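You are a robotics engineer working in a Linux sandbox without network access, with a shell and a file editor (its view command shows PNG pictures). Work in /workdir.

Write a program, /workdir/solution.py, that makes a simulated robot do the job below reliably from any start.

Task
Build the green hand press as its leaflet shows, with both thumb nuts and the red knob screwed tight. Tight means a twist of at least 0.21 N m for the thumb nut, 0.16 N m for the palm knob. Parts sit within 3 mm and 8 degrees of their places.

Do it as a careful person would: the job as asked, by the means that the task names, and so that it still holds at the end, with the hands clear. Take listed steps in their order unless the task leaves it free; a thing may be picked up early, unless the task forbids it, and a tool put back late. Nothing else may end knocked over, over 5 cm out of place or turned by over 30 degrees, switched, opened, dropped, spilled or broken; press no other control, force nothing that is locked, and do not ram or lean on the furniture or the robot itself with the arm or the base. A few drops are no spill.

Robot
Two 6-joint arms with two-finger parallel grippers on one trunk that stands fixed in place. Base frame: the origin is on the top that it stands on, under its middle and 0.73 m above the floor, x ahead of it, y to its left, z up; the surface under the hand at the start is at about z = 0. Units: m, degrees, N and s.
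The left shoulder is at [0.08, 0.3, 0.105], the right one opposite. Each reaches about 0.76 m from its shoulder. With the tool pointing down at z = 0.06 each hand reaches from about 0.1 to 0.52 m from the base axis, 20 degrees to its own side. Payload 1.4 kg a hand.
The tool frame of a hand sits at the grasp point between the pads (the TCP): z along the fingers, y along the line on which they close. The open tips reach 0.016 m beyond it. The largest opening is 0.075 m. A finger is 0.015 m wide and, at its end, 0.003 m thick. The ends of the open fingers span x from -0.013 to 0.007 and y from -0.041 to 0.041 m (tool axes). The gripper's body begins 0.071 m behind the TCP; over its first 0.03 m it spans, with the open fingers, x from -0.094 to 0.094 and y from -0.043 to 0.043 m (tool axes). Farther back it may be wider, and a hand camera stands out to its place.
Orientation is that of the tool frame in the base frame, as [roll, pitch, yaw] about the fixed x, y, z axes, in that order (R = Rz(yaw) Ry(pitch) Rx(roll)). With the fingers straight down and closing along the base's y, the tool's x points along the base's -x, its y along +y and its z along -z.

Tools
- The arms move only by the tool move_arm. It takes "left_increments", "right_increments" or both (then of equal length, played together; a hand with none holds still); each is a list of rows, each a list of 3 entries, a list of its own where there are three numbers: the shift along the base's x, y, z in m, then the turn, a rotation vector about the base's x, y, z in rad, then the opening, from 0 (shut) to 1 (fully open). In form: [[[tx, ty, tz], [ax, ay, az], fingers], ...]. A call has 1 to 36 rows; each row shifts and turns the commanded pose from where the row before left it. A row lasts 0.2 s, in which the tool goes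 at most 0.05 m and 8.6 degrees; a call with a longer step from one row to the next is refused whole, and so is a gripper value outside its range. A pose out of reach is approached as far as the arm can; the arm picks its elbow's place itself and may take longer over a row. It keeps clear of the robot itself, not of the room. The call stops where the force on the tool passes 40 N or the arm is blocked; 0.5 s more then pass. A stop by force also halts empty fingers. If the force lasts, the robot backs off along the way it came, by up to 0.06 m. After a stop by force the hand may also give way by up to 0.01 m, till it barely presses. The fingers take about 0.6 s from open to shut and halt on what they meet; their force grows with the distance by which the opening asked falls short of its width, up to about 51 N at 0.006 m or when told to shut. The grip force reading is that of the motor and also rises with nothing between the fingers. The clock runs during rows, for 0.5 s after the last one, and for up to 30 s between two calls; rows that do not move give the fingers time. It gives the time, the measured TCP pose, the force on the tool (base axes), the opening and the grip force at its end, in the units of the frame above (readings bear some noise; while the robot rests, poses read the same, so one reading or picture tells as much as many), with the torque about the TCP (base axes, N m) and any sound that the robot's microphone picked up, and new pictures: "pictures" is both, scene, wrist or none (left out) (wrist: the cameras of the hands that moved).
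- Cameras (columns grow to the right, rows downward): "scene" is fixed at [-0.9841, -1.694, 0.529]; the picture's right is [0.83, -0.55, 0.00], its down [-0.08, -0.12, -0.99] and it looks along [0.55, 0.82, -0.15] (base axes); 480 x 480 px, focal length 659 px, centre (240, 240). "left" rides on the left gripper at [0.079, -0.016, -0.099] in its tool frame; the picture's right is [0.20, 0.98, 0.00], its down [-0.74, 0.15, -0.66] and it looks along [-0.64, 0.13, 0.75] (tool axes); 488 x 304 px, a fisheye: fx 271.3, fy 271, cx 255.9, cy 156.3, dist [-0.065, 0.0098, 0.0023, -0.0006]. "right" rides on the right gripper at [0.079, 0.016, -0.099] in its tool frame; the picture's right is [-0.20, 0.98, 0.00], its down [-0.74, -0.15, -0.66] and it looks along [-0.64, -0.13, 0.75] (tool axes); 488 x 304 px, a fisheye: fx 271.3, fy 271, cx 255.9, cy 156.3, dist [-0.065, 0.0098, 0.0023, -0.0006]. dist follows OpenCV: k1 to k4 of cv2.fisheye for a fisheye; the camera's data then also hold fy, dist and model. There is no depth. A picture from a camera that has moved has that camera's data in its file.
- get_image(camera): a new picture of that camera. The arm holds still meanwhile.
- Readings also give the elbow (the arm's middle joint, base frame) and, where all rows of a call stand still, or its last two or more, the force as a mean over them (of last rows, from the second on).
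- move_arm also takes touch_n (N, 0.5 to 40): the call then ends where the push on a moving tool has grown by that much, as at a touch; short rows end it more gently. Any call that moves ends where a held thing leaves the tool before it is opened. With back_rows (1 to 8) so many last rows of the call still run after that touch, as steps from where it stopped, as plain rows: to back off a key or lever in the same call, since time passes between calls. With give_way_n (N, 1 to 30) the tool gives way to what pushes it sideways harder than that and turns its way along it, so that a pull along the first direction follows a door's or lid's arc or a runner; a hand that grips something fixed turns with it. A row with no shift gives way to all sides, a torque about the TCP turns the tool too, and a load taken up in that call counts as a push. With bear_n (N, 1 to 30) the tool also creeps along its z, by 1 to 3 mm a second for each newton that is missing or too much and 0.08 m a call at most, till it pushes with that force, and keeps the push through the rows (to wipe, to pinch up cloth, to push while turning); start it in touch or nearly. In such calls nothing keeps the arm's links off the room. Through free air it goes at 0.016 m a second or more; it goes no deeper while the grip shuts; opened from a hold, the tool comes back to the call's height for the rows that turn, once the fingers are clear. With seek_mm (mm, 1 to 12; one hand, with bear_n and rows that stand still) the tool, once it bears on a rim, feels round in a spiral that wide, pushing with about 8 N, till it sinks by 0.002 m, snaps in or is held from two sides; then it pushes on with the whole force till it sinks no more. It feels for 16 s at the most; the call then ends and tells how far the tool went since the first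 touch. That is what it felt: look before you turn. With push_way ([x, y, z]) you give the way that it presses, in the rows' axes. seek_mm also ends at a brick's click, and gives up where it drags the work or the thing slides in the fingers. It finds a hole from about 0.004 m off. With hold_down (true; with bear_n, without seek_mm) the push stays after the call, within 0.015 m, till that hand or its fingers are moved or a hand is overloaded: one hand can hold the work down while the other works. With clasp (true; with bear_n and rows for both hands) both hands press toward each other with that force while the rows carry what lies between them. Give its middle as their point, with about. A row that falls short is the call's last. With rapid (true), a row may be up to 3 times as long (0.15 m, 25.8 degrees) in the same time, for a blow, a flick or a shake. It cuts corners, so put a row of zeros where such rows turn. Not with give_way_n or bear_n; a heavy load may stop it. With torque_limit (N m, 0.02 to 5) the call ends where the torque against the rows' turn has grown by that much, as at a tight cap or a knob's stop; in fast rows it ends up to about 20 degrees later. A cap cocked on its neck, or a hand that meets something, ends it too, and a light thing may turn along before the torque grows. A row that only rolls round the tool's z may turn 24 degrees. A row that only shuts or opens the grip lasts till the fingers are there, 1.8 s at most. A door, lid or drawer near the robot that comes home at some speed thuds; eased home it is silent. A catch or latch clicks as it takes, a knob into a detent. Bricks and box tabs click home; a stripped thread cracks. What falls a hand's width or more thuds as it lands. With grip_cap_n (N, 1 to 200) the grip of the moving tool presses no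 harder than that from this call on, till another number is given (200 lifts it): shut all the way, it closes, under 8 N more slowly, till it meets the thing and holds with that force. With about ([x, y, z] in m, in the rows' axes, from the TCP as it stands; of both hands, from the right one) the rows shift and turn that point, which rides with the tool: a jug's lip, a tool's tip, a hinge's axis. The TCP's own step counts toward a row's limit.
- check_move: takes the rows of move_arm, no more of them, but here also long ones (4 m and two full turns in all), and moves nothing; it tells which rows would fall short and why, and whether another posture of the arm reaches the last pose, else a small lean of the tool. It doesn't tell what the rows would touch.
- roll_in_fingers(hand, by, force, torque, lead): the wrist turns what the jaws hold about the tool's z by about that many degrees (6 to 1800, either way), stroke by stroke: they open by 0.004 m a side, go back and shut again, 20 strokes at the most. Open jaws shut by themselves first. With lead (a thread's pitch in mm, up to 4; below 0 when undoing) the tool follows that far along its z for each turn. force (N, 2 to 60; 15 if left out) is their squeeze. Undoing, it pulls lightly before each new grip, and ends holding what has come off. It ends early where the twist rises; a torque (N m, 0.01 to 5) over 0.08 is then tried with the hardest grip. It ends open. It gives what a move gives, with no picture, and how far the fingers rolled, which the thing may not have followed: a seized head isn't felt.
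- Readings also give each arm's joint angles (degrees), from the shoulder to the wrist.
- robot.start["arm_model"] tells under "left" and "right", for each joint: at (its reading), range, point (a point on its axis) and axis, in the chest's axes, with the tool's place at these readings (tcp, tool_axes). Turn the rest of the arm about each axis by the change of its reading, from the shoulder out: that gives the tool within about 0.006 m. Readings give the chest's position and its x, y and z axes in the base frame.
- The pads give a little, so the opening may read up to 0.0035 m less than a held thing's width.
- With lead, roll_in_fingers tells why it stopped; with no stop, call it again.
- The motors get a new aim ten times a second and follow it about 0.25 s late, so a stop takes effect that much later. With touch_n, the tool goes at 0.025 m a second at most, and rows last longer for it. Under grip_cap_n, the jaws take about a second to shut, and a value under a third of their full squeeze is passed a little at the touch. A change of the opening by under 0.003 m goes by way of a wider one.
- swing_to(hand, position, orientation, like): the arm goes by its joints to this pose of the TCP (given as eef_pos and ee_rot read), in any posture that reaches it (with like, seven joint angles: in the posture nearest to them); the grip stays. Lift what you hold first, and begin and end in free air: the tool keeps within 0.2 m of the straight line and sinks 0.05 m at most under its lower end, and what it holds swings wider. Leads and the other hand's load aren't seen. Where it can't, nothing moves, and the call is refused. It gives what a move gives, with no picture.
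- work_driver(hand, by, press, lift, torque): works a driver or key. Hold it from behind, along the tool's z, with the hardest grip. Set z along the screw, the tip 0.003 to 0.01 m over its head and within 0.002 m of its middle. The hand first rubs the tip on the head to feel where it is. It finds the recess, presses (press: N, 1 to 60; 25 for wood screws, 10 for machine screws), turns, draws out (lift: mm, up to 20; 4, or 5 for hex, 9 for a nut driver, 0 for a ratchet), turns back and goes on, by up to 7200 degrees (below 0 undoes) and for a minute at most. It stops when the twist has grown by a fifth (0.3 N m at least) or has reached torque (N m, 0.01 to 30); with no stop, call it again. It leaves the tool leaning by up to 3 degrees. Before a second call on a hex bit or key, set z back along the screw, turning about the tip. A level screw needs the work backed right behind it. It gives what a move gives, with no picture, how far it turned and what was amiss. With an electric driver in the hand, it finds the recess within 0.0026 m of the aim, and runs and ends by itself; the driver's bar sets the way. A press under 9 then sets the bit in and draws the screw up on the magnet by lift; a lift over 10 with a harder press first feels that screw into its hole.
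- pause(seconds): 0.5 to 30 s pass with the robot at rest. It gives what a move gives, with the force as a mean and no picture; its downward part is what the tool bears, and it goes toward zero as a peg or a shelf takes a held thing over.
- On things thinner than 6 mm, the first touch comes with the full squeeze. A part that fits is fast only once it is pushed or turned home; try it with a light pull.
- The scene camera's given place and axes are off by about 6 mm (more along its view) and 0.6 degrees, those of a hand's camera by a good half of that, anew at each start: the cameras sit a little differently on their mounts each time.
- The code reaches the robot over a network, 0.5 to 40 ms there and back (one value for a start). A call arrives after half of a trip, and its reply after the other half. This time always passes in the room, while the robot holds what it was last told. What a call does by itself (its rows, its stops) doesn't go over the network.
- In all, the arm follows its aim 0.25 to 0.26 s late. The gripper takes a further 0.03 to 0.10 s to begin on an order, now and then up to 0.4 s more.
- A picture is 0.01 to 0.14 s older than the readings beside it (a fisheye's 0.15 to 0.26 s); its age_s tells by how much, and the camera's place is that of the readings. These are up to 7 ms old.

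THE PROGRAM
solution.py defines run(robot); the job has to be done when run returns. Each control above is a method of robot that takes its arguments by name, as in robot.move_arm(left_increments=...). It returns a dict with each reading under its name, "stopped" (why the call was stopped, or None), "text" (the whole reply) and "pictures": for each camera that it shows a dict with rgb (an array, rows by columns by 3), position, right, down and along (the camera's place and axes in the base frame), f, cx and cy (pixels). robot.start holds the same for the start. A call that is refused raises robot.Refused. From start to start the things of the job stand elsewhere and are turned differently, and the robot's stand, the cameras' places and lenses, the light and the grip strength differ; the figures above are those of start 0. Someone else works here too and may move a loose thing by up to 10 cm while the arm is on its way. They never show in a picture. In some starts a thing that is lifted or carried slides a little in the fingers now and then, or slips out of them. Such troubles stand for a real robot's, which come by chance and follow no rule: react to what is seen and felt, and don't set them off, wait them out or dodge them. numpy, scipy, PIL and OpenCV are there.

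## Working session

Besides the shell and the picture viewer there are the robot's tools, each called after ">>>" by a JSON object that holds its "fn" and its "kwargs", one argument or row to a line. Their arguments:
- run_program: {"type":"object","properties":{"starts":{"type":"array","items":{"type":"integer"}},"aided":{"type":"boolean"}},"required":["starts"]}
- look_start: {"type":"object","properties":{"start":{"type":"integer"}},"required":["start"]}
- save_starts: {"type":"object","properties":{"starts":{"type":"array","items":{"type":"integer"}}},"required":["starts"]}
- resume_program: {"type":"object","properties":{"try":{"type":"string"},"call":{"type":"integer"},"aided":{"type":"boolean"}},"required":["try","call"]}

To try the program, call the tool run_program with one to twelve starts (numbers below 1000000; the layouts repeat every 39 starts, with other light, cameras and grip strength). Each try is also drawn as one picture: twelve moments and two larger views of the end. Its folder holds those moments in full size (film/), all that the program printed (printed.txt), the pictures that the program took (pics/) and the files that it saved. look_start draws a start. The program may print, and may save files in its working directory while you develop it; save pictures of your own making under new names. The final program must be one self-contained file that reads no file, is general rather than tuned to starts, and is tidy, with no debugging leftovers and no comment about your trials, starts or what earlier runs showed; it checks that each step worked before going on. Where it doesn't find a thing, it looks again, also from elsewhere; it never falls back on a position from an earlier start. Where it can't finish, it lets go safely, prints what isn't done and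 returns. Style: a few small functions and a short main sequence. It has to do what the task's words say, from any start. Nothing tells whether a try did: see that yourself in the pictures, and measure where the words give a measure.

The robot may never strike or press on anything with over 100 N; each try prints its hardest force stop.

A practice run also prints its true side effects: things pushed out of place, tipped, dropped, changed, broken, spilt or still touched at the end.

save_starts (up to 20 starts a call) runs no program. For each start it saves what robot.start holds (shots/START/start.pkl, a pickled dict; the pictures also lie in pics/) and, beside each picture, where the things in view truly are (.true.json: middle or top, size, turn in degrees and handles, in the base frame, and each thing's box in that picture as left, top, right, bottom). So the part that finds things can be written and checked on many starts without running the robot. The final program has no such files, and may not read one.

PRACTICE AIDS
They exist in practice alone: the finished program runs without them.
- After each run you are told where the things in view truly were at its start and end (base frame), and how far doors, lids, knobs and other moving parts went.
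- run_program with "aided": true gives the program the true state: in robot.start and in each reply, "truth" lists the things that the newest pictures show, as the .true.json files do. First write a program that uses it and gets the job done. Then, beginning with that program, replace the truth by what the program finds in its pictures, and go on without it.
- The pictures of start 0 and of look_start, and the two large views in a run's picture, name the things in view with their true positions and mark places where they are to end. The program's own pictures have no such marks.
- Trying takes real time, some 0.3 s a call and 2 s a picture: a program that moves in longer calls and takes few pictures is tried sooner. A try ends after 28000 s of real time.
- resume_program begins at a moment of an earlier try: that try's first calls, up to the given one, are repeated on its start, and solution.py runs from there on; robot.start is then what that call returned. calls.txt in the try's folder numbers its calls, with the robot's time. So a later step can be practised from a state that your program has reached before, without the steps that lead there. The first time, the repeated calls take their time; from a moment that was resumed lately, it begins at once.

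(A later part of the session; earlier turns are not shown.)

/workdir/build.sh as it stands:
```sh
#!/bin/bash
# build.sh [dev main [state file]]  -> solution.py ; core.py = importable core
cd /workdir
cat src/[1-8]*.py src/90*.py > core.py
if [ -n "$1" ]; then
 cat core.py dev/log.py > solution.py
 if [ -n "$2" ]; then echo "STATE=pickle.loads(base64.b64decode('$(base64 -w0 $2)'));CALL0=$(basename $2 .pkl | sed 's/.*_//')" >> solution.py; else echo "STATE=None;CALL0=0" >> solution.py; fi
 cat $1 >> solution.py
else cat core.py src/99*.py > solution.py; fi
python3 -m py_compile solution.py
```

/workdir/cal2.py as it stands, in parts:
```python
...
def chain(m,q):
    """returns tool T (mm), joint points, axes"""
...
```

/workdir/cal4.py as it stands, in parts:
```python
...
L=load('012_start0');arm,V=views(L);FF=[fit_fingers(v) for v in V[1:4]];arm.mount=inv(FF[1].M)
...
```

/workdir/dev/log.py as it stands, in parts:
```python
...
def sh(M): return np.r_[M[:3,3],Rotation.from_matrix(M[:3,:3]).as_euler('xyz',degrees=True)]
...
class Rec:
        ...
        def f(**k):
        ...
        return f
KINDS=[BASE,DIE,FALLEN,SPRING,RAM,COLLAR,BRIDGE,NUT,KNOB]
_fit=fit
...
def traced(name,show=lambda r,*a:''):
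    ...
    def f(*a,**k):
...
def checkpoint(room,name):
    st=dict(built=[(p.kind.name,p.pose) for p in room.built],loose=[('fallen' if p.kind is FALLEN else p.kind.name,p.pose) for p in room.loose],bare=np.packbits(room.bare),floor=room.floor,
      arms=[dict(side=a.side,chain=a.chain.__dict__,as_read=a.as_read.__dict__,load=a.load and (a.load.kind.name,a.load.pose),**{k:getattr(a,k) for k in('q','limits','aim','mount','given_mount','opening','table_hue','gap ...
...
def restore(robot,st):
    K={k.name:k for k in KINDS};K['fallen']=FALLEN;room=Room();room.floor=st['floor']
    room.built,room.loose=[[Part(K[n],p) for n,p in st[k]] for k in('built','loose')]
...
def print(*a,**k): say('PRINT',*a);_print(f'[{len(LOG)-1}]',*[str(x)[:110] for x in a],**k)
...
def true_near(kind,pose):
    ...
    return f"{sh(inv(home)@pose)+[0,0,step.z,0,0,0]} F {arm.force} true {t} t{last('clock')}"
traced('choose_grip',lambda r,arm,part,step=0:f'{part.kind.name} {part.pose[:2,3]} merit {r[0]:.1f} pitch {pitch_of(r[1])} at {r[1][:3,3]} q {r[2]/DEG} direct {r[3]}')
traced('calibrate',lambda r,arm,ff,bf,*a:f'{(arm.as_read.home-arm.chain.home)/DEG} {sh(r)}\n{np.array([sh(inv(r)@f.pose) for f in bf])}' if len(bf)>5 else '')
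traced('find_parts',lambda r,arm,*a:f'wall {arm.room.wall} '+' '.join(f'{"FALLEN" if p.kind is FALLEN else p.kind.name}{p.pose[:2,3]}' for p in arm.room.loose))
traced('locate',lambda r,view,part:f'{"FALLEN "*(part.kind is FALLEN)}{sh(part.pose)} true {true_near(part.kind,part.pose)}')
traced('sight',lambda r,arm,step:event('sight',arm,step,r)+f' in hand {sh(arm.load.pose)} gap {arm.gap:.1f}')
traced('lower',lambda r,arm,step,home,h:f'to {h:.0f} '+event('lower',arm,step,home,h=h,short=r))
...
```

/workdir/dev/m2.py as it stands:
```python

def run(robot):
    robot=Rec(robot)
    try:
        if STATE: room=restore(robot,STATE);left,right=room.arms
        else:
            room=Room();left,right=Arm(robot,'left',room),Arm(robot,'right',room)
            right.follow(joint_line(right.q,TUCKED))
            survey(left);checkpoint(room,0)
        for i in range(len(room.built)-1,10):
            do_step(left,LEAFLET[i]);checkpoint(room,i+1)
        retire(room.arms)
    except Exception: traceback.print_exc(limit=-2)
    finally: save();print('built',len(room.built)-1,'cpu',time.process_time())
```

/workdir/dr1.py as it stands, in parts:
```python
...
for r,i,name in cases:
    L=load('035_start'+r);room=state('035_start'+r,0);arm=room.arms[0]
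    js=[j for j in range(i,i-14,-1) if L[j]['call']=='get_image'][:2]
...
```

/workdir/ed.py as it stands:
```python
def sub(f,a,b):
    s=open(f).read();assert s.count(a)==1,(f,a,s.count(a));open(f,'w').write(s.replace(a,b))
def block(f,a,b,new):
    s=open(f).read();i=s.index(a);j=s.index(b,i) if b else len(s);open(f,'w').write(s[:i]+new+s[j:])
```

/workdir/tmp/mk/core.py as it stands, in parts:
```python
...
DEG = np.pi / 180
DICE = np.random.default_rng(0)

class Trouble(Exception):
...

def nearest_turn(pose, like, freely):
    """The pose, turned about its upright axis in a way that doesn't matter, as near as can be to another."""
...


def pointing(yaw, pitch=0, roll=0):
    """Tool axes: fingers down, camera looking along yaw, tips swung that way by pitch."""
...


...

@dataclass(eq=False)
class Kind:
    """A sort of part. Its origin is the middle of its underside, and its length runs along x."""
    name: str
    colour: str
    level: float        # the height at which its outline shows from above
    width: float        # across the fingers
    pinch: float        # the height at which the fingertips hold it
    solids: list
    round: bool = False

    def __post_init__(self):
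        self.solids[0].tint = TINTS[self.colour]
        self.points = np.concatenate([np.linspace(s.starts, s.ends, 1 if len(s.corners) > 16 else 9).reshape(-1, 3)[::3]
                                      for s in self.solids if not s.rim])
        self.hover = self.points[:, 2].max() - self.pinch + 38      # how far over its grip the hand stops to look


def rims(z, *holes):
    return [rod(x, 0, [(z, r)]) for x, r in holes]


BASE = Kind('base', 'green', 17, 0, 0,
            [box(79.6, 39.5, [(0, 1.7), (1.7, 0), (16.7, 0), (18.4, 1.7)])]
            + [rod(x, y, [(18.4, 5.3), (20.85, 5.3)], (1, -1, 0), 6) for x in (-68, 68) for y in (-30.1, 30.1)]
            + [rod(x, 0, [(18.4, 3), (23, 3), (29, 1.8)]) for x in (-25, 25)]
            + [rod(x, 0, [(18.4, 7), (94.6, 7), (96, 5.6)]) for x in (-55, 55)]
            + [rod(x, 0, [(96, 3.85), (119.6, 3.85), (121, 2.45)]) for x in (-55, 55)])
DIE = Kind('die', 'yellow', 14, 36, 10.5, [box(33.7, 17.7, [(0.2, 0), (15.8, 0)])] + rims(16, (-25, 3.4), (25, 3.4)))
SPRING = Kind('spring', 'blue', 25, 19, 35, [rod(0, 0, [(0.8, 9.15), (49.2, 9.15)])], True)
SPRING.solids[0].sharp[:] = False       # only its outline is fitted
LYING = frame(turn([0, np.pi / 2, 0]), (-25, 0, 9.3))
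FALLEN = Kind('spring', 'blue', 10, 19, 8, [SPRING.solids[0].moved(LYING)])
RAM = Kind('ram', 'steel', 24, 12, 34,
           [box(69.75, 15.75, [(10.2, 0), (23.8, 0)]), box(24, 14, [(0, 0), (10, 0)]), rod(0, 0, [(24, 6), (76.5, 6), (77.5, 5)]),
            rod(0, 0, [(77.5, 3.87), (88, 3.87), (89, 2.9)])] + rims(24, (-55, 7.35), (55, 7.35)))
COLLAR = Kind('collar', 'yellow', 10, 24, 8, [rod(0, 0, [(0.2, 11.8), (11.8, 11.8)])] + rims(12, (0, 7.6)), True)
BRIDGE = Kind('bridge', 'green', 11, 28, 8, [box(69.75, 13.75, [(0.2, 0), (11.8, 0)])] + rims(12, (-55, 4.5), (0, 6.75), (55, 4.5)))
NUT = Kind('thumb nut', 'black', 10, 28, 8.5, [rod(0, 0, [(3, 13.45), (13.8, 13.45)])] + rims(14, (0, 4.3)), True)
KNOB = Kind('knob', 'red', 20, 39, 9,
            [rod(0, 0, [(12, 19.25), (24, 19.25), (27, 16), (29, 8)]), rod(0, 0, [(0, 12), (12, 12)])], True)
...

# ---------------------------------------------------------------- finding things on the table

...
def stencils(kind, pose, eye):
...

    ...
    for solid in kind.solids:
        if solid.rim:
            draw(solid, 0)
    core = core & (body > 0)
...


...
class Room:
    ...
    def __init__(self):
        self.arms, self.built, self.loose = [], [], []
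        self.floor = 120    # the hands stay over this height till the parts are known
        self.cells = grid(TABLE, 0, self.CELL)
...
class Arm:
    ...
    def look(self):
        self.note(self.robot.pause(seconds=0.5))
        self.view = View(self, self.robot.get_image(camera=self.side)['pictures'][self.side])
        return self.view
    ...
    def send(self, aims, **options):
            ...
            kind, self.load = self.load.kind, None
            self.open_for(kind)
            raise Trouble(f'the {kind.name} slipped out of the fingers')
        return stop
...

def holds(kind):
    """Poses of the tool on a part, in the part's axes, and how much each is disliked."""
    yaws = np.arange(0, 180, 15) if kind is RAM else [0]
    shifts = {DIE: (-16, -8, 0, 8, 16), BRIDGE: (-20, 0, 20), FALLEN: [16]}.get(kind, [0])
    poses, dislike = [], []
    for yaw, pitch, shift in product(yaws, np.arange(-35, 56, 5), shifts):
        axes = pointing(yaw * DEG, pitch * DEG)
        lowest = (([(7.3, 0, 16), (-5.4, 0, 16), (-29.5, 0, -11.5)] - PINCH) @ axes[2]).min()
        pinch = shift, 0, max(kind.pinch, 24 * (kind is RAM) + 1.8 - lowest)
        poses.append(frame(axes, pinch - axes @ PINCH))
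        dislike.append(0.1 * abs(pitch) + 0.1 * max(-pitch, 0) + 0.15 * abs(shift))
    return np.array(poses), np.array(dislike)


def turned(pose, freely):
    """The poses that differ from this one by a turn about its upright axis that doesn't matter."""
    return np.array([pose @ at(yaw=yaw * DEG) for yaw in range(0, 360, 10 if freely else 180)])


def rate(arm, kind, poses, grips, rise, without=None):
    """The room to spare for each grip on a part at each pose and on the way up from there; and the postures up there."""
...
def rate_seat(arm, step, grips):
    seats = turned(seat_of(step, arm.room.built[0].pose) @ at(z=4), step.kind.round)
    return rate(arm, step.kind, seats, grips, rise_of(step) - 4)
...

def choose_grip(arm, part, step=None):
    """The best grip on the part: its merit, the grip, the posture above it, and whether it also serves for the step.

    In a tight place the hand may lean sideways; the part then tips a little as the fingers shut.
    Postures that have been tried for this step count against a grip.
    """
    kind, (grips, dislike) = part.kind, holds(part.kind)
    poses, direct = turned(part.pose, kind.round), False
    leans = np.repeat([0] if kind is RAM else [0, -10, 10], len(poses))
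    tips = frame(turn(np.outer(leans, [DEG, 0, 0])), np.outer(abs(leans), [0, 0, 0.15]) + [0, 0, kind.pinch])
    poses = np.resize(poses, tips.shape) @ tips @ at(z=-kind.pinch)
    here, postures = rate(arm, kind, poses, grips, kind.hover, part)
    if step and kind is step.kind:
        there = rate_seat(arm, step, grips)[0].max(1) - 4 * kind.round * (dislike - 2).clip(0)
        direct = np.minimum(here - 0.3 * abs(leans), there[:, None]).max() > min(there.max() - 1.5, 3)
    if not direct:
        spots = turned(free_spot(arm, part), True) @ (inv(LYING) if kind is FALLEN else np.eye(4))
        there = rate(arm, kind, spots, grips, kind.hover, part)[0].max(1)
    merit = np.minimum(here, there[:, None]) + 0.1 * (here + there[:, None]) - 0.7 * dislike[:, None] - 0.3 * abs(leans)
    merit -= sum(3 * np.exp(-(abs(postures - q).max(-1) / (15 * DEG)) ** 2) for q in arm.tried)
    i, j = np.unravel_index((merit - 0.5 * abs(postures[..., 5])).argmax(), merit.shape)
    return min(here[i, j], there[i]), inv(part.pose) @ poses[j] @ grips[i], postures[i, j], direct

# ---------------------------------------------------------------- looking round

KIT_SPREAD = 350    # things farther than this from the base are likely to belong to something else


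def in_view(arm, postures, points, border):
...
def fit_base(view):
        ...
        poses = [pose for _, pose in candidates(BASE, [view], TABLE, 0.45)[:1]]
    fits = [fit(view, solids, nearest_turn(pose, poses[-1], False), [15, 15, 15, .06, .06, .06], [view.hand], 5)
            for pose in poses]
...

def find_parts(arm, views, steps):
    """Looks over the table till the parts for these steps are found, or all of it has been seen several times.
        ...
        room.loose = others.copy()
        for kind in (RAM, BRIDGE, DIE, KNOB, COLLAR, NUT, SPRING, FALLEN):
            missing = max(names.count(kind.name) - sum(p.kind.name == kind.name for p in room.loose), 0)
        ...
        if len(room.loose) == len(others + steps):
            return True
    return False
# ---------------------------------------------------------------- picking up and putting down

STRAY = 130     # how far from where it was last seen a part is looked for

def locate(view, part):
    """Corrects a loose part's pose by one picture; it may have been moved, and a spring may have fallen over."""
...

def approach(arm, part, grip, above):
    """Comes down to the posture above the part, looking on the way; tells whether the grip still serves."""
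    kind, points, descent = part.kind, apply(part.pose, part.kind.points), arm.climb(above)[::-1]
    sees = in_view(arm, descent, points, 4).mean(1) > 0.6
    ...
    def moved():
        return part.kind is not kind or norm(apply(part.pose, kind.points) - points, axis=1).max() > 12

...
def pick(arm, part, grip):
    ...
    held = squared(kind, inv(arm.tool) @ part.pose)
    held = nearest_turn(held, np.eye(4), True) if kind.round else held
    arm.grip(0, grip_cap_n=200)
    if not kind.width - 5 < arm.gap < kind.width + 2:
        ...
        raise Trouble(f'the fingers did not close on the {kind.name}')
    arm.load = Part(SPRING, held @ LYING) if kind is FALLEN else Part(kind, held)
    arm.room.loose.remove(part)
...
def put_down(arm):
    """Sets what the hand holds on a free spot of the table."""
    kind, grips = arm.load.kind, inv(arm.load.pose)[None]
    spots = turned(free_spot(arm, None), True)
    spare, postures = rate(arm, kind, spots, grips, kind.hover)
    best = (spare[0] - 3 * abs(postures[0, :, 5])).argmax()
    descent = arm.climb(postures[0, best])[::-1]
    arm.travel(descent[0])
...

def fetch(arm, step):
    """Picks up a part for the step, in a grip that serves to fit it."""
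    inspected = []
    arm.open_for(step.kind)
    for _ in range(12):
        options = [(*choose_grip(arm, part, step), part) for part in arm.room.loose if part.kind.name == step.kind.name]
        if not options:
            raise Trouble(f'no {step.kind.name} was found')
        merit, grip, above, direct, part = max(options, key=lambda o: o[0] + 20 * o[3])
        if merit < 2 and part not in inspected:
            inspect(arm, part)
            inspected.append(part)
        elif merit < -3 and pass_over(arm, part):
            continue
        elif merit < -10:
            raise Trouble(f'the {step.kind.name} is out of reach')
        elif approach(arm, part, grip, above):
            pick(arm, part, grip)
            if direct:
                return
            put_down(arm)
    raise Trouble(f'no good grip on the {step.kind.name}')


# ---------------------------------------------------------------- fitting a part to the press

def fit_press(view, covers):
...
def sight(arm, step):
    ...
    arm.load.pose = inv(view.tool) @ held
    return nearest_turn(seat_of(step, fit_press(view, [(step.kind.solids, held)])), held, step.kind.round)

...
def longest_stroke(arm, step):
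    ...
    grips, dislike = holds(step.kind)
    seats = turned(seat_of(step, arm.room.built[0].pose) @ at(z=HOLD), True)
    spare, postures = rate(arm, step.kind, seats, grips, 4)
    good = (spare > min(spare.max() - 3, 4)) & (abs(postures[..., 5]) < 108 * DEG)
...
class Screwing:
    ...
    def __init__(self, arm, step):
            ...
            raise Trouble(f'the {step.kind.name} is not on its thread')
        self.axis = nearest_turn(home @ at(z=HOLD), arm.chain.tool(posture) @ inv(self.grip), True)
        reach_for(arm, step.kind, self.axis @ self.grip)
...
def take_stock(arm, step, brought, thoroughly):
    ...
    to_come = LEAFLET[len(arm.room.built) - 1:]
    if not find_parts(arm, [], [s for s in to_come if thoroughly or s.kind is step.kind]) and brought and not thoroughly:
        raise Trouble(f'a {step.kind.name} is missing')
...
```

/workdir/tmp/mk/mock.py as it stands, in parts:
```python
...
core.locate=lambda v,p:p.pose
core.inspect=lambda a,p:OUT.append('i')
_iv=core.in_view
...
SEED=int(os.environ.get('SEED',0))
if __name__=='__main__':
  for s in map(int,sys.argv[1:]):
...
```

```bash
cd /workdir; export OMP_NUM_THREADS=1; python3 - <<'E'
from ed import *
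G,P,PL,LK,W,F,M,A,R=['src/'+n+'.py' for n in '10_geom 40_parts 60_plan 70_look 80_work 85_fit 90_main 50_arm 45_room'.split()]
sub(G,"DICE = np.random","ROUND = 36      # the symmetry of a round thing: it is tried in so many turns\nDICE = np.random")
block(G,'def nearest_turn','def pointing','''def nearest_turn(pose, like, symmetry):
    """The pose, turned about its upright axis in a way that doesn't matter, as near as can be to another."""
    x, y, _ = pose[:3, :3].T @ like[:3, 0]
    yaw, step = np.arctan2(y, x), 2 * np.pi / symmetry
    return pose @ at(yaw=yaw if symmetry == ROUND else step * round(yaw / step))


''')
block(P,'@dataclass(eq=False)\nclass Kind','BASE = Kind','''@dataclass(eq=False)
class Kind:
    """A sort of part, in one way of lying. Its origin is the middle of its underside, and its length runs along x."""
    name: str
    colour: str
    level: float            # the height at which its outline shows from above
    width: float            # across the fingers
    pinch: float            # the height at which the fingertips hold it
    solids: list
    symmetry: int = 2       # in how many turns about the upright axis it is the same
    shifts: tuple = (0,)    # where along x it may be held
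    righted: 'Part' = None  # if it has tumbled: what it is once the wrist has turned it back, in its own axes

    def __post_init__(self):
        self.solids[0].tint, self.round = TINTS[self.colour], self.symmetry == ROUND
        self.points = np.concatenate([np.linspace(s.starts, s.ends, 1 if len(s.corners) > 16 else 9).reshape(-1, 3)[::3]
                                      for s in self.solids if not s.rim])
        self.hover = self.points[:, 2].max() - self.pinch + 38      # how far over its grip the hand stops to look


@dataclass(eq=False)
class Part:
    kind: Kind
    pose: np.ndarray

    @property
    def body(self):
        return self.kind.solids, self.pose


def rims(z, *holes):
    return [rod(x, 0, [(z, r)]) for x, r in holes]


def tipped(kind, middle, symmetry, shift=0, tilt=90):
    """The kind as it lies with its top tipped toward x, about the point at the height middle.

    The wrist turns it back by 80 degrees at most; its weight does the rest.
    """
    axes = turn([0, tilt * DEG, 0]) @ turn([0, 0, 90 * DEG * (kind is RAM)])
    height = -min(((s.corners - [0, 0, middle]) @ axes[2]).min() for s in kind.solids)
    lying, short = frame(axes, [0, 0, height]) @ at(z=-middle), frame(turn([0, min(80 - tilt, 0) * DEG, 0]) @ axes, [0, 0, height])
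    return Kind(kind.name, kind.colour, height, kind.width, height - 1, [s.moved(lying) for s in kind.solids], symmetry,
                (shift,), Part(kind, short @ at(z=-middle)))


''')
block(P,"DIE = Kind","@dataclass(eq=False)\nclass Step",'''DIE = Kind('die', 'yellow', 14, 36, 10.5, [box(33.7, 17.7, [(0.2, 0), (15.8, 0)])] + rims(16, (-25, 3.4), (25, 3.4)),
           shifts=(-16, -8, 0, 8, 16))
SPRING = Kind('spring', 'blue', 25, 19, 35, [rod(0, 0, [(0.8, 9.15), (49.2, 9.15)])], ROUND)
SPRING.solids[0].sharp[:] = False       # only its outline is fitted
RAM = Kind('ram', 'steel', 24, 12, 34,
           [box(69.75, 15.75, [(10.2, 0), (23.8, 0)]), box(24, 14, [(0, 0), (10, 0)]), rod(0, 0, [(24, 6), (76.5, 6), (77.5, 5)]),
            rod(0, 0, [(77.5, 3.87), (88, 3.87), (89, 2.9)])] + rims(24, (-55, 7.35), (55, 7.35)))
COLLAR = Kind('collar', 'yellow', 10, 24, 8, [rod(0, 0, [(0.2, 11.8), (11.8, 11.8)])] + rims(12, (0, 7.6)), ROUND)
BRIDGE = Kind('bridge', 'green', 11, 28, 8, [box(69.75, 13.75, [(0.2, 0), (11.8, 0)])] + rims(12, (-55, 4.5), (0, 6.75), (55, 4.5)),
              shifts=(-20, 0, 20))
BORE = rod(0, 0, [(0, 4.3)]).moved(frame(turn([np.pi, 0, 0])))      # the mouth of a thread, facing down
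NUT = Kind('thumb nut', 'black', 10, 28, 8.5,
           [rod(0, 0, [(3, 13.45), (13.8, 13.45)]), rod(0, 0, [(0, 10), (3, 10)]), BORE] + rims(14, (0, 4.3)), ROUND)
KNOB = Kind('knob', 'red', 20, 39, 9,
            [rod(0, 0, [(12, 19.25), (24, 19.25), (27, 16), (29, 8)]), rod(0, 0, [(0, 12), (12, 12)]), BORE], ROUND)
ON_SIDE = [tipped(RAM, 17, 1, 23), tipped(KNOB, 18, 1), tipped(COLLAR, 6, 2, 3), tipped(NUT, 8.5, 1, 1), tipped(SPRING, 25, 2, 16)]
TUMBLED = ON_SIDE + [tipped(KNOB, 18, 1, tilt=56)] + [tipped(kind, kind.level, ROUND) for kind in ON_SIDE[1::2]]


''')
block(P,"@dataclass(eq=False)\nclass Part:\n    kind: Kind\n    pose: np.ndarray\n\n    @property\n    def body(self):\n        return self.kind.solids, self.pose\n\n\n# ----","# ---------------------------------------------------------------- finding things","")
sub(P,"        if solid.rim:\n            draw(solid, 0)","        if solid.rim and solid.normals[-1, 2] > 0.9:\n            draw(solid, 0)")
block(PL,'def holds','def rate(','''def holds(kind):
    """Poses of the tool on a part, in the part's axes, and how much each is disliked."""
    yaws = np.arange(0, 180, 15) if kind is RAM else [0, 180] if kind.righted else [0]
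    poses, dislike = [], []
    for yaw, pitch, shift in product(yaws, np.arange(-35, 56, 5), kind.shifts):
        axes = pointing(yaw * DEG, pitch * DEG)
        lowest = (([(7.3, 0, 16), (-5.4, 0, 16), (-29.5, 0, -11.5)] - PINCH) @ axes[2]).min()
        pinch = shift, 0, max(kind.pinch, 24 * (kind is RAM) + 1.8 - lowest)
        poses.append(frame(axes, pinch - axes @ PINCH))
        dislike.append(0.1 * abs(pitch) + 0.1 * max(-pitch, 0) + 0.15 * abs(shift))
    return np.array(poses), np.array(dislike)


def turned(pose, symmetry):
    """The poses that differ from this one by a turn about its upright axis that doesn't matter."""
    return np.array([pose @ at(yaw=yaw * DEG) for yaw in range(0, 360, 360 // symmetry)])


''')
sub(PL,"at(z=4), step.kind.round)","at(z=4), step.kind.symmetry)")
block(PL,'def choose_grip',None,'''def choose_grip(arm, part, step=None):
    """The best grip on the part: its merit, the grip, the posture above it, and whether it also serves for the step.

    For a part that has tumbled, a grip serves if the wrist can right the part in it.
    In a tight place the hand may lean sideways; the part then tips a little as the fingers shut.
    Postures that have been tried for this step count against a grip.
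    The part's pose is turned, in a way that doesn't matter, to suit the grip.
    """
    kind, (grips, dislike) = part.kind, holds(part.kind)
    poses, spots, direct = turned(part.pose, kind.symmetry), turned(free_spot(arm, part), ROUND), False
    leans = np.repeat([0] if kind.name == RAM.name else [0, -10, 10], len(poses))
    tips = frame(turn(np.outer(leans, [DEG, 0, 0])), np.outer(abs(leans), [0, 0, 0.15]) + [0, 0, kind.pinch]) @ at(z=-kind.pinch)
    poses = np.resize(poses, tips.shape)
    here, postures = rate(arm, kind, poses @ tips, grips, kind.hover, part)
    if step:
        if kind.righted:
            there = rate(arm, kind, spots @ inv(kind.righted.pose), grips, kind.righted.kind.hover, part)[0].max(1)
        else:
            there = rate_seat(arm, step, grips)[0].max(1) - 4 * kind.round * (dislike - 2).clip(0)
        direct = np.minimum(here - 0.3 * abs(leans), there[:, None]).max() > min(there.max() - 1.5, 3)
    if not direct:
        there = rate(arm, kind, spots, grips, kind.hover, part)[0].max(1)
    merit = np.minimum(here, there[:, None]) + 0.1 * (here + there[:, None]) - 0.7 * dislike[:, None] - 0.3 * abs(leans)
    merit -= sum(3 * np.exp(-(abs(postures - q).max(-1) / (15 * DEG)) ** 2) for q in arm.tried)
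    i, j = np.unravel_index((merit - 0.5 * abs(postures[..., 5])).argmax(), merit.shape)
    part.pose = poses[j]
    return min(here[i, j], there[i]), tips[j] @ grips[i], postures[i, j], direct
''')
sub(LK,"poses[-1], False)","poses[-1], 2)")
sub(LK,"def find_parts(arm, views, steps):","def find_parts(arm, views, steps, tumbled=()):")
sub(LK,"(RAM, BRIDGE, DIE, KNOB, COLLAR, NUT, SPRING, FALLEN):","(RAM, BRIDGE, DIE, KNOB, COLLAR, NUT, SPRING, *tumbled):")
sub(M,"if thoroughly or s.kind is step.kind]) and brought and not thoroughly:","if thoroughly or s.kind is step.kind], ON_SIDE) and brought and not thoroughly:")
sub(F,"held, step.kind.round)","held, step.kind.symmetry)")
sub(F,"at(z=HOLD), True)\n","at(z=HOLD), ROUND)\n")
sub(F,"inv(self.grip), True)","inv(self.grip), ROUND)")
block(W,'def locate','def approach','''def seeds(view, kind, part, reach, least):
    """Poses near the part at which the picture shows the kind's colour and outline."""
    room, size = view.arm.room, reach + norm(kind.points[:, :2], axis=1).max() + 20
    found = candidates(kind, [view], part.pose[:2, 3] + [[-size], [size]], least, room.bodies(part), 0.5)
    return [pose for _, pose in found if pose[1, 3] < room.wall + 5 and norm((pose - part.pose)[:2, 3]) < reach]


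def fit_loose(view, kind, pose, part, yaw_spread, tries):
    spread = [6, 6, 3.5, .008, .008, .001 if kind.round else yaw_spread]
    return fit(view, kind.solids, pose, spread, [view.hand] + view.arm.room.bodies(part), tries)


def locate(view, part):
    """Corrects a loose part's pose by one picture; it may have been moved."""
    kind, found = part.kind, []
    for least, pose in [(0.42, pose) for pose in seeds(view, kind, part, STRAY, 0.45)[:3]] + [(0.62, part.pose)]:
        pose = nearest_turn(pose, part.pose, 2 if kind.symmetry == 2 else ROUND)
        match = fit_loose(view, kind, pose, part, 0.08, 3)
        if match.quality > least and match.size > 15:
            found.append((match.quality - 0.002 * norm((pose - part.pose)[:2, 3]), match.pose))
    if not found:
        raise Trouble(f'the {kind.name} is not where it was seen')
    part.pose = nearest_turn(max(found, key=lambda f: f[0])[1], part.pose, kind.symmetry)


def identify(views, part, upright):
    """Tells by several pictures which way a part lies that may have tumbled."""
    found = []
    for kind in [upright] + [kind for kind in TUMBLED if kind.name == upright.name]:
        for seed in seeds(views[-1], kind, part, 40, 0.25)[:1]:
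            for pose in turned(seed, {1: 12, 2: 2, ROUND: 1}[kind.symmetry]):
                fits = [fit_loose(view, kind, pose, part, 0.2, 1) for view in views]
                found.append((np.mean([f.quality for f in fits]), kind, fits[-1].pose))
    if found:
        _, part.kind, part.pose = max(found, key=lambda f: f[0])
    return found


def inspect(arm, part, step=None):
    """Takes a closer look at a part and at the table round it; with a step, also at which way it lies."""
    points = apply(part.pose, part.kind.points)
    views = [lookout(arm, points, 1, swing, 200) for swing in ([(-112, -20), (20, 112)] if step else [(-112, 112)])]
    if step:
        identify(views, part, step.kind)
    locate(views[-1], part)
    arm.room.chart(views)


''')
sub(W,'''    kind, points, descent = part.kind, apply(part.pose, part.kind.points), arm.climb(above)[::-1]''','''    points, descent = apply(part.pose, part.kind.points), arm.climb(above)[::-1]''')
sub(W,"return part.kind is not kind or norm(apply(part.pose, kind.points) - points","return norm(apply(part.pose, part.kind.points) - points")
sub(W,"    held = nearest_turn(held, np.eye(4), True) if kind.round else held\n","")
sub(W,"Part(SPRING, held @ LYING) if kind is FALLEN else Part(kind, held)","Part(kind, held)")
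sub(W,'''    """Sets what the hand holds on a free spot of the table."""''','''    """Sets what the hand holds on a free spot of the table; a tumbled part crosswise, as the wrist can right it so."""''')
sub(W,"turned(free_spot(arm, None), True)","turned(free_spot(arm, None), ROUND)")
sub(W,"    best = (spare[0] - 3 * abs(postures[0, :, 5])).argmax()\n","""    lengthwise = abs(spots[:, :2, 0] @ unit(spots[0, :2, 3] - arm.room.arms[0].chain.points[0, :2]))
    best = (spare[0] - (15 * lengthwise if kind.righted and not kind.round else 3 * abs(postures[0, :, 5]))).argmax()
""")
block(W,'def fetch',None,'''def fetch(arm, step):
    """Picks up a part for the step, in a grip that serves to fit it; one that has tumbled is first set upright."""
    inspected, dropped = [], step.kind.name in arm.room.dropped
    arm.open_for(step.kind)
    for _ in range(16):
        options = [(*choose_grip(arm, part, step), part) for part in arm.room.loose if part.kind.name == step.kind.name]
        if not options:
            raise Trouble(f'no {step.kind.name} was found')
        merit, grip, above, direct, part = max(options, key=lambda o: o[0] + 20 * o[3])
        doubtful = dropped or part.kind.righted
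        if (merit < 2 or doubtful) and part not in inspected:
            inspect(arm, part, doubtful and step)
            inspected.append(part)
        elif merit < -3 and pass_over(arm, part):
            continue
        elif merit < -10:
            raise Trouble(f'the {step.kind.name} is out of reach')
        elif approach(arm, part, grip, above):
            pick(arm, part, grip)
            if direct and not part.kind.righted:
                return
            if direct:
                arm.load = Part(part.kind.righted.kind, arm.load.pose @ part.kind.righted.pose)
            put_down(arm)
    raise Trouble(f'no good grip on the {step.kind.name}')
''')
sub(R,"        self.floor = 120","        self.dropped = set()    # the names of parts that may have tumbled\n        self.floor = 120")
sub(A,"            self.open_for(kind)\n            raise","            self.room.dropped.add(kind.name)\n            self.open_for(kind)\n            raise")
sub(M,"        return True\n    to_come","        return True\n    if brought:\n        arm.room.dropped.add(step.kind.name)\n    to_come")
D='dev/log.py'
sub(D,"KINDS=[BASE,DIE,FALLEN,SPRING,RAM,COLLAR,BRIDGE,NUT,KNOB]","KINDS=[BASE,DIE,SPRING,RAM,COLLAR,BRIDGE,NUT,KNOB]+TUMBLED\ndef kn(k): return k.name+(f'~{TUMBLED.index(k)}' if k.righted else '')")
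sub(D,"('fallen' if p.kind is FALLEN else p.kind.name,p.pose)","(kn(p.kind),p.pose)")
sub(D,"K={k.name:k for k in KINDS};K['fallen']=FALLEN;","K={kn(k):k for k in KINDS};K['fallen']=TUMBLED[4];")
sub(D,'{"FALLEN" if p.kind is FALLEN else p.kind.name}','{kn(p.kind)}')
sub(D,'{"FALLEN "*(part.kind is FALLEN)}','{kn(part.kind)} ')
sub(D,"f'{part.kind.name} {part.pose[:2,3]} merit","f'{kn(part.kind)} {part.pose[:2,3]} merit")
sub(D,"traced('sight'","traced('identify',lambda r,views,part,up:f'{kn(part.kind)} {sh(part.pose)} true {true_near(part.kind,part.pose)}')\ntraced('sight'")
sub('mock.py',"step.kind.round)","step.kind.symmetry)")
sub('mock.py',"core.inspect=lambda a,p:","core.inspect=lambda a,p,s=0:")
E
./build.sh dev/m2.py; sed -n '/^class Step/,/^TABLE/p' src/40_parts.py | tail -14; python3 - <<'E'
from core import *
np.set_printoptions(precision=1,suppress=True)
for k in TUMBLED: print(k.name,k.symmetry,round(k.level,1),k.points.min(0),k.points.max(0),k.righted.kind.name,k.righted.pose[:3,2]*100,k.righted.pose[:3,3])
E
```

```text
LEAFLET = [Step(DIE, 0, 18.4, (29,)),
           Step(SPRING, -55, 18.4, (121, 96)), Step(SPRING, 55, 18.4, (121, 96)),
           Step(RAM, 0, 58, (111, 86)),
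           Step(COLLAR, -55, 82, (121, 96)), Step(COLLAR, 55, 82, (121, 96)),
           Step(BRIDGE, 0, 96, (147, 135.5, 121)),
           Step(NUT, -55, 108, (121,), 0.21), Step(NUT, 55, 108, (121,), 0.21),
           Step(KNOB, 0, 136, (147,), 0.16)]


# ---------------------------------------------------------------- finding things on the table

TABLE = np.array([(-20, -320), (740, 900)])     # the corners of the region that is searched
ram 1 15.8 [-17.  -69.8   0. ] [72.  69.8 31.5] ram [98.5  0.  17.4] [-16.7   0.   12.8]
knob 1 19.2 [-18.  -19.2   0. ] [11.  19.2 38.5] knob [98.5  0.  17.4] [-17.7   0.   16.1]
collar 2 11.8 [ -5.8 -11.8   0. ] [ 5.8 11.8 23.6] collar [98.5  0.  17.4] [-5.9  0.  10.8]
thumb nut 1 13.4 [ -8.5 -13.4   0. ] [ 5.3 13.4 26.9] thumb nut [98.5  0.  17.4] [-8.4  0.  12. ]
spring 2 9.2 [-24.2  -9.2   0. ] [24.2  9.2 18.3] spring [98.5  0.  17.4] [-24.6   0.    4.8]
knob 1 20.0 [-21.6 -19.2   0. ] [16.4 19.2 39.3] knob [82.9  0.  55.9] [-14.9   0.    9.9]
knob 36 11.0 [-19.2 -19.2   0. ] [19.2 19.2 29. ] knob [98.5  0.  17.4] [-19.    0.    7.7]
thumb nut 36 5.5 [-13.5 -13.4   0.2] [13.5 13.4 14. ] thumb nut [98.5  0.  17.4] [-13.2   0.    3.2]
```

```bash
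cd /workdir; export OMP_NUM_THREADS=1; cat > id1.py <<'E'
from dv2 import *
from core import *
import re,time,sys
UP={k.name:k for k in(DIE,SPRING,RAM,COLLAR,BRIDGE,NUT,KNOB)}
def kn(k): return k.name[-4:]+(f'~{TUMBLED.index(k)}' if k.righted else '')
def cases():
    for r in ('3','7','9','12'):
        run='035_start'+r;L=load(run);room=state(run,0);arm=room.arms[0]
        for m in re.finditer(r'\[(\d+)\] PRINT DROP (.*?) h\d+',open(f'runs/{run}/dev.txt').read()):
            i,name=int(m.group(1)),m.group(2)
            if name in('die','bridge'): continue
            js=[j for j in range(i,i-16,-1) if L[j]['call']=='get_image'][:2][::-1]
            V=[view_at(L,j,arm) for j in js];t=[x for x in things(L[js[-1]]) if x['name']==NAMES[name]]
            if not t: continue
            t=min(t,key=lambda x:norm(V[-1].pixels(np.array([x['centre']])*1000)[0]-[255,110]))
            yield run,i,room,V,UP[name],t
if __name__=='__main__':
  for run,i,room,V,kind,t in cases():
    if len(sys.argv)>1 and kind.name[-3:] not in sys.argv[1]: continue
    part=Part(kind,at(*np.array(t['centre'][:2])*1000+[3,-3]));room.loose=[part];t0=time.time()
    found=identify(V,part,kind);best={}
    for q,k,p in found: best[k]=max(best.get(k,0),q)
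    try: locate(V[-1],part);ok='ok'
    except Trouble: ok='LOST'
    print(run[9:],i,t['tilt'],'yaw',t['yaw'],'z',t['centre'][2],'->',kn(part.kind),(part.pose[:2,3]-np.array(t['centre'][:2])*1000).round(),sh(part.pose)[5].round(),ok,{kn(k):round(float(q),2) for k,q in best.items()},f'{time.time()-t0:.0f}s')
E
python3 id1.py
```

```text
3 78 56 yaw 141.0 z 0.018 -> knob~5 [1. 1.] 108.0 ok {'knob': 0.69, 'knob~1': 0.49, 'knob~5': 0.91, 'knob~6': 0.27} 4s
3 105 180 yaw 7.0 z 0.007 ->  nut~7 [ 1. -2.] -0.0 ok {' nut': 0.43, ' nut~3': 0.34, ' nut~7': 0.44} 2s
3 133 0 yaw 148.0 z 0.045 -> ram [1. 0.] -32.0 ok {'ram': 0.78, 'ram~0': 0.21} 4s
3 162 180 yaw 85.0 z 0.006 -> llar [ 2. -0.] -0.0 ok {'llar': 0.95, 'llar~2': 0.48} 1s
7 78 180 yaw 92.0 z 0.015 -> knob~5 [-3. -1.] 36.0 ok {'knob': 0.84, 'knob~1': 0.6, 'knob~5': 0.94, 'knob~6': 0.69} 3s
7 106 180 yaw 157.0 z 0.007 ->  nut [-1.  0.] -0.0 ok {' nut': 0.75, ' nut~3': 0.38, ' nut~7': 0.73} 2s
7 136 90 yaw -83.0 z 0.016 -> ram [-32.   3.] -91.0 LOST {'ram': 0.15} 1s
7 163 180 yaw 142.0 z 0.006 -> llar [-1. -0.] 0.0 ok {'llar': 0.87, 'llar~2': 0.46} 1s
7 193 180 yaw 172.0 z 0.007 ->  nut [-4. -2.] 0.0 ok {' nut': 0.76, ' nut~3': 0.43, ' nut~7': 0.74} 1s
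9 100 90 yaw -63.0 z 0.02 -> knob~1 [  0. -10.] -152.0 ok {'knob': 0.45, 'knob~1': 0.75, 'knob~5': 0.53, 'knob~6': 0.27} 2s
9 131 0 yaw 31.0 z 0.007 ->  nut [ 3. -7.] -0.0 ok {' nut': 0.73, ' nut~3': 0.35, ' nut~7': 0.4} 1s
9 159 90 yaw 98.0 z 0.016 -> ram~0 [ 30. -10.] -171.0 ok {'ram': 0.16, 'ram~0': 0.39} 3s
9 189 180 yaw 55.0 z 0.006 -> llar [0. 1.] 0.0 ok {'llar': 0.85, 'llar~2': 0.36} 1s
9 217 0 yaw 31.0 z 0.007 ->  nut [ 3. -7.] 0.0 ok {' nut': 0.73, ' nut~3': 0.36, ' nut~7': 0.44} 2s
9 312 0 yaw -173.0 z 0.007 ->  nut [1. 0.] -0.0 ok {' nut': 0.72, ' nut~3': 0.32, ' nut~7': 0.4} 2s
9 342 180 yaw -30.0 z 0.007 ->  nut [1. 4.] -0.0 ok {' nut': 0.71, ' nut~3': 0.38, ' nut~7': 0.69} 2s
12 83 0 yaw 123.0 z 0.039 -> knob~5 [ 3. -4.] 119.0 ok {'knob': 0.45, 'knob~1': 0.34, 'knob~5': 0.46, 'knob~6': 0.17} 4s
12 115 180 yaw 157.0 z 0.007 ->  nut [ 0. -2.] 0.0 ok {' nut': 0.79, ' nut~3': 0.43, ' nut~7': 0.75} 2s
12 143 74 yaw -5.0 z 0.028 -> ram~0 [ 5. 29.] -95.0 ok {'ram': 0.25, 'ram~0': 0.68} 4s
12 171 90 yaw 59.0 z 0.012 -> llar~2 [0. 1.] -33.0 ok {'llar': 0.44, 'llar~2': 0.81} 1s
12 198 180 yaw 100.0 z 0.007 ->  nut [ 5. -4.] 0.0 ok {' nut': 0.78, ' nut~3': 0.41, ' nut~7': 0.76} 2s
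```

```bash
cd /workdir; export OMP_NUM_THREADS=1; cat > id2.py <<'E'
from id1 import *
ims=[];lab=[]
for run,i,room,V,upright,t in cases():
    if upright.name[-3:] not in sys.argv[1]: continue
    part=Part(upright,at(*np.array(t['centre'][:2])*1000+[3,-3]));room.loose=[part];out=[]
    for kind in [upright] + [kind for kind in TUMBLED if kind.name == upright.name]:
        F=[[fit_loose(view, kind, pose, part, 0.2, 1) for view in V] for seed in seeds(V[-1], kind, part, 40, 0.25)[:1] for pose in turned(seed, {1: 12, 2: 2, ROUND: 1}[kind.symmetry])]
        if not F: continue
        fs=max(F,key=lambda fs:sum(f.size*(f.quality-.35) for f in fs))
        out.append(f"{kn(kind)} "+'/'.join(f'{f.quality:.2f}x{f.size:.0f}' for f in fs)+f" ={sum(f.size*(f.quality-.35) for f in fs):.0f}")
        if upright is KNOB and i<101: ims.append(cv2.resize(draw(fs[-1],kind.solids,z=6),(300,300)));lab.append(f'{t["tilt"]} {kn(kind)}')
    print(run[9:],i,t['tilt'],' | '.join(out))
if ims: mont(ims[:12],'tmp/a.png',4,1,lab)
E
python3 id2.py "nob nut lar ram"
```

```text
3 78 56 knob 0.65x26/0.73x26 =18 | knob~1 0.50x41/0.49x36 =11 | knob~5 0.94x33/0.88x34 =37 | knob~6 0.24x83/0.29x77 =-13
3 105 180  nut 0.00x0/0.85x31 =15 |  nut~3 0.00x0/0.57x50 =11 |  nut~7 0.00x0/0.88x49 =26
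3 133 0 ram 0.75x218/0.82x157 =161 | ram~0 0.26x236/0.16x170 =-53
3 162 180 llar 1.00x48/0.91x54 =61 | llar~2 0.42x35/0.53x36 =9
7 78 180 knob 0.80x29/0.87x26 =27 | knob~1 0.52x41/0.69x39 =20 | knob~5 0.86x29/0.87x33 =32 | knob~6 0.72x79/0.67x76 =53
7 106 180  nut 0.73x44/0.76x46 =36 |  nut~3 0.44x45/0.31x55 =2 |  nut~7 0.70x73/0.76x76 =57
7 136 90 ram 0.18x206/0.11x154 =-71
7 163 180 llar 0.79x51/0.94x54 =54 | llar~2 0.44x32/0.48x34 =7
7 193 180  nut 0.79x46/0.72x44 =37 |  nut~3 0.39x45/0.47x45 =7 |  nut~7 0.75x76/0.72x72 =57
9 100 90 knob 0.41x26/0.49x24 =5 | knob~1 0.62x70/0.88x51 =45 | knob~5 0.55x40/0.50x40 =14 | knob~6 0.24x80/0.29x61 =-12
9 131 0  nut 0.79x45/0.66x44 =34 |  nut~3 0.39x47/0.32x45 =0 |  nut~7 0.44x75/0.37x73 =8
9 159 90 ram 0.10x213/0.22x219 =-82 | ram~0 0.40x257/0.39x236 =22
9 189 180 llar 0.87x53/0.84x52 =53 | llar~2 0.30x32/0.43x48 =2
9 217 0  nut 0.81x41/0.64x44 =32 |  nut~3 0.39x39/0.33x43 =0 |  nut~7 0.48x65/0.41x71 =12
9 312 0  nut 0.64x44/0.81x46 =34 |  nut~3 0.27x46/0.37x48 =-3 |  nut~7 0.38x74/0.41x76 =7
9 342 180  nut 0.69x44/0.72x46 =32 |  nut~3 0.39x37/0.37x57 =2 |  nut~7 0.69x74/0.70x75 =51
12 83 0 knob 0.44x24/0.45x26 =5 | knob~1 0.28x45/0.41x41 =-1 | knob~5 0.45x42/0.45x38 =8 | knob~6 0.14x58/0.20x81 =-24
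12 115 180  nut 0.87x38/0.71x45 =36 |  nut~3 0.41x45/0.44x46 =7 |  nut~7 0.77x66/0.73x75 =56
12 143 74 ram 0.22x204/0.28x167 =-38 | ram~0 0.47x239/0.81x241 =140
12 171 90 llar 0.40x53/0.47x53 =9 | llar~2 0.80x42/0.70x44 =34
12 198 180  nut 0.78x46/0.77x48 =40 |  nut~3 0.36x56/0.46x73 =9 |  nut~7 0.78x78/0.74x80 =65
```

View /workdir/tmp/a.png

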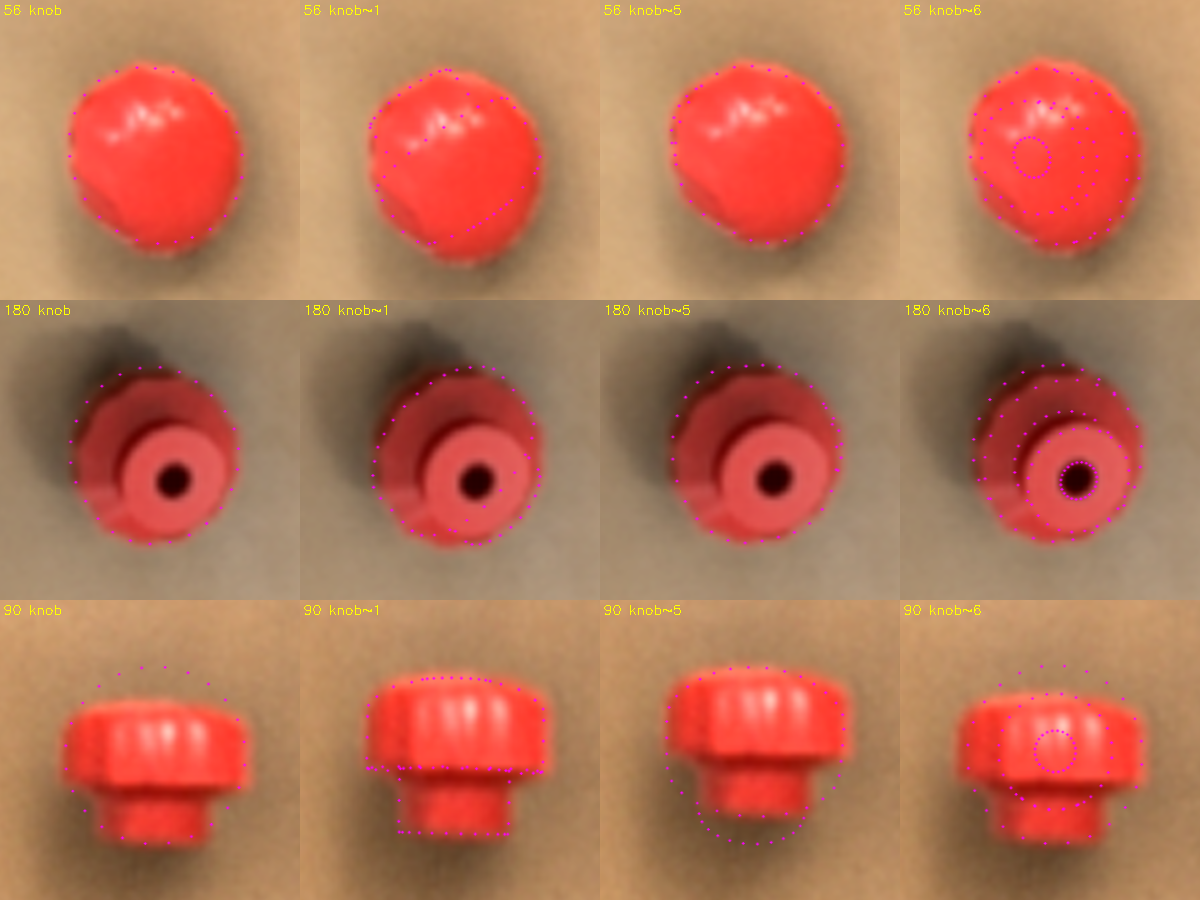

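```bash
cd /workdir; export OMP_NUM_THREADS=1; python3 - <<'E'
from ed import *
sub('src/80_work.py',"np.mean([f.quality for f in fits])","sum(f.size * (f.quality - 0.45) for f in fits)")
E
./build.sh dev/m2.py; cat > id3.py <<'E'
from id1 import *
import glob
for d in sorted(glob.glob('runs/03[124]*')):
    r=d[5:];txt=open(d+'/dev.txt').read();L=load(r);cks=sorted((int(f.split('_')[-1][:-4]),int(f.split('_')[-2])) for f in glob.glob(d+'/state_*'));out=[];done=set()
    for m in re.finditer(r'\[(\d+)\]  -> locate \[ *([-\d.]+) +([-\d.]+)',txt):
        i=int(m.group(1));K=max(k for c,k in cks if c<i)
        if K in done or K not in (1,3,4,7,8,9): continue
        done.add(K);room=state(r,K);arm=room.arms[0];kind=LEAFLET[K].kind
        if L[i]['call']!='get_image' or 'left' not in L[i]['o']['pictures']: continue
        part=min([p for p in room.loose if p.kind is kind],key=lambda p:norm(p.pose[:2,3]-[float(m.group(2)),float(m.group(3))]))
        part.pose[:2,3]=float(m.group(2)),float(m.group(3))
        found=identify([view_at(L,i,arm)],part,kind)
        a=max([q for q,k,p in found if k is kind],default=-99);b=max([q for q,k,p in found if k is not kind],default=-99)
        out.append(f"{kind.name[-4:]} {a:.0f}/{b:.0f}"+(f'!!{kn(part.kind)}@{i}' if b>a else ''))
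    print(r,' '.join(out),flush=True)
E
timeout 560 python3 id3.py
```

```text
031_start18 ring 18/-11 ram 135/-47 llar 27/1  nut 15/-6  nut 17/-2 knob 20/12
031_start20 ring 22/-10 ram 90/-28 llar 21/-0  nut 13/-8  nut 9/-8 knob 15/12
031_start4 ring 20/-10 ram 56/-52 llar 26/2  nut 10/-7  nut 17/-2 knob 15/14
031_start5 ring 20/-7 ram 60/-17 llar 23/-2  nut 10/-5  nut 13/3
032_start41 
032_start53 ring 23/-3 ram 126/-36 llar 27/1  nut 20/-5  nut 16/-1 knob 16/16!!knob~5@660
032_start71 ring 19/-9 ram 34/-60 llar 24/-1  nut 9/-8  nut 13/-3 knob 11/11
032_start72 ring 14/-9 ram 118/-73 llar 27/-1  nut 21/-1  nut 8/-14 knob 16/16
034_start40 ring 19/-11 ram 137/-50 llar 27/-3
034_start41 ring 19/-5 ram 35/-73 llar 16/1  nut 10/-4  nut 8/-2 knob 20/9
034_start44 ring 20/-11 ram 49/-8 llar 21/-2  nut 2/-9  nut 14/9 knob 18/14
034_start52 ring 19/-9 ram 47/-57 llar 26/-2  nut 18/-1  nut 25/2 knob 13/14!!knob~5@765
034_start60 ring 16/-8 ram 56/-40 llar 17/1  nut 14/-5  nut 10/-10 knob 16/15
034_start66 ring 20/-11 ram 123/-38 llar 25/-1  nut 19/-2  nut 19/-2 knob 18/14
034_start75 ring 20/-7 ram 79/-48 llar 22/0  nut 12/-3  nut 19/-4 knob 15/13
034_start80 ring 20/-6 ram 30/-71 llar 21/2  nut 13/-1
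```

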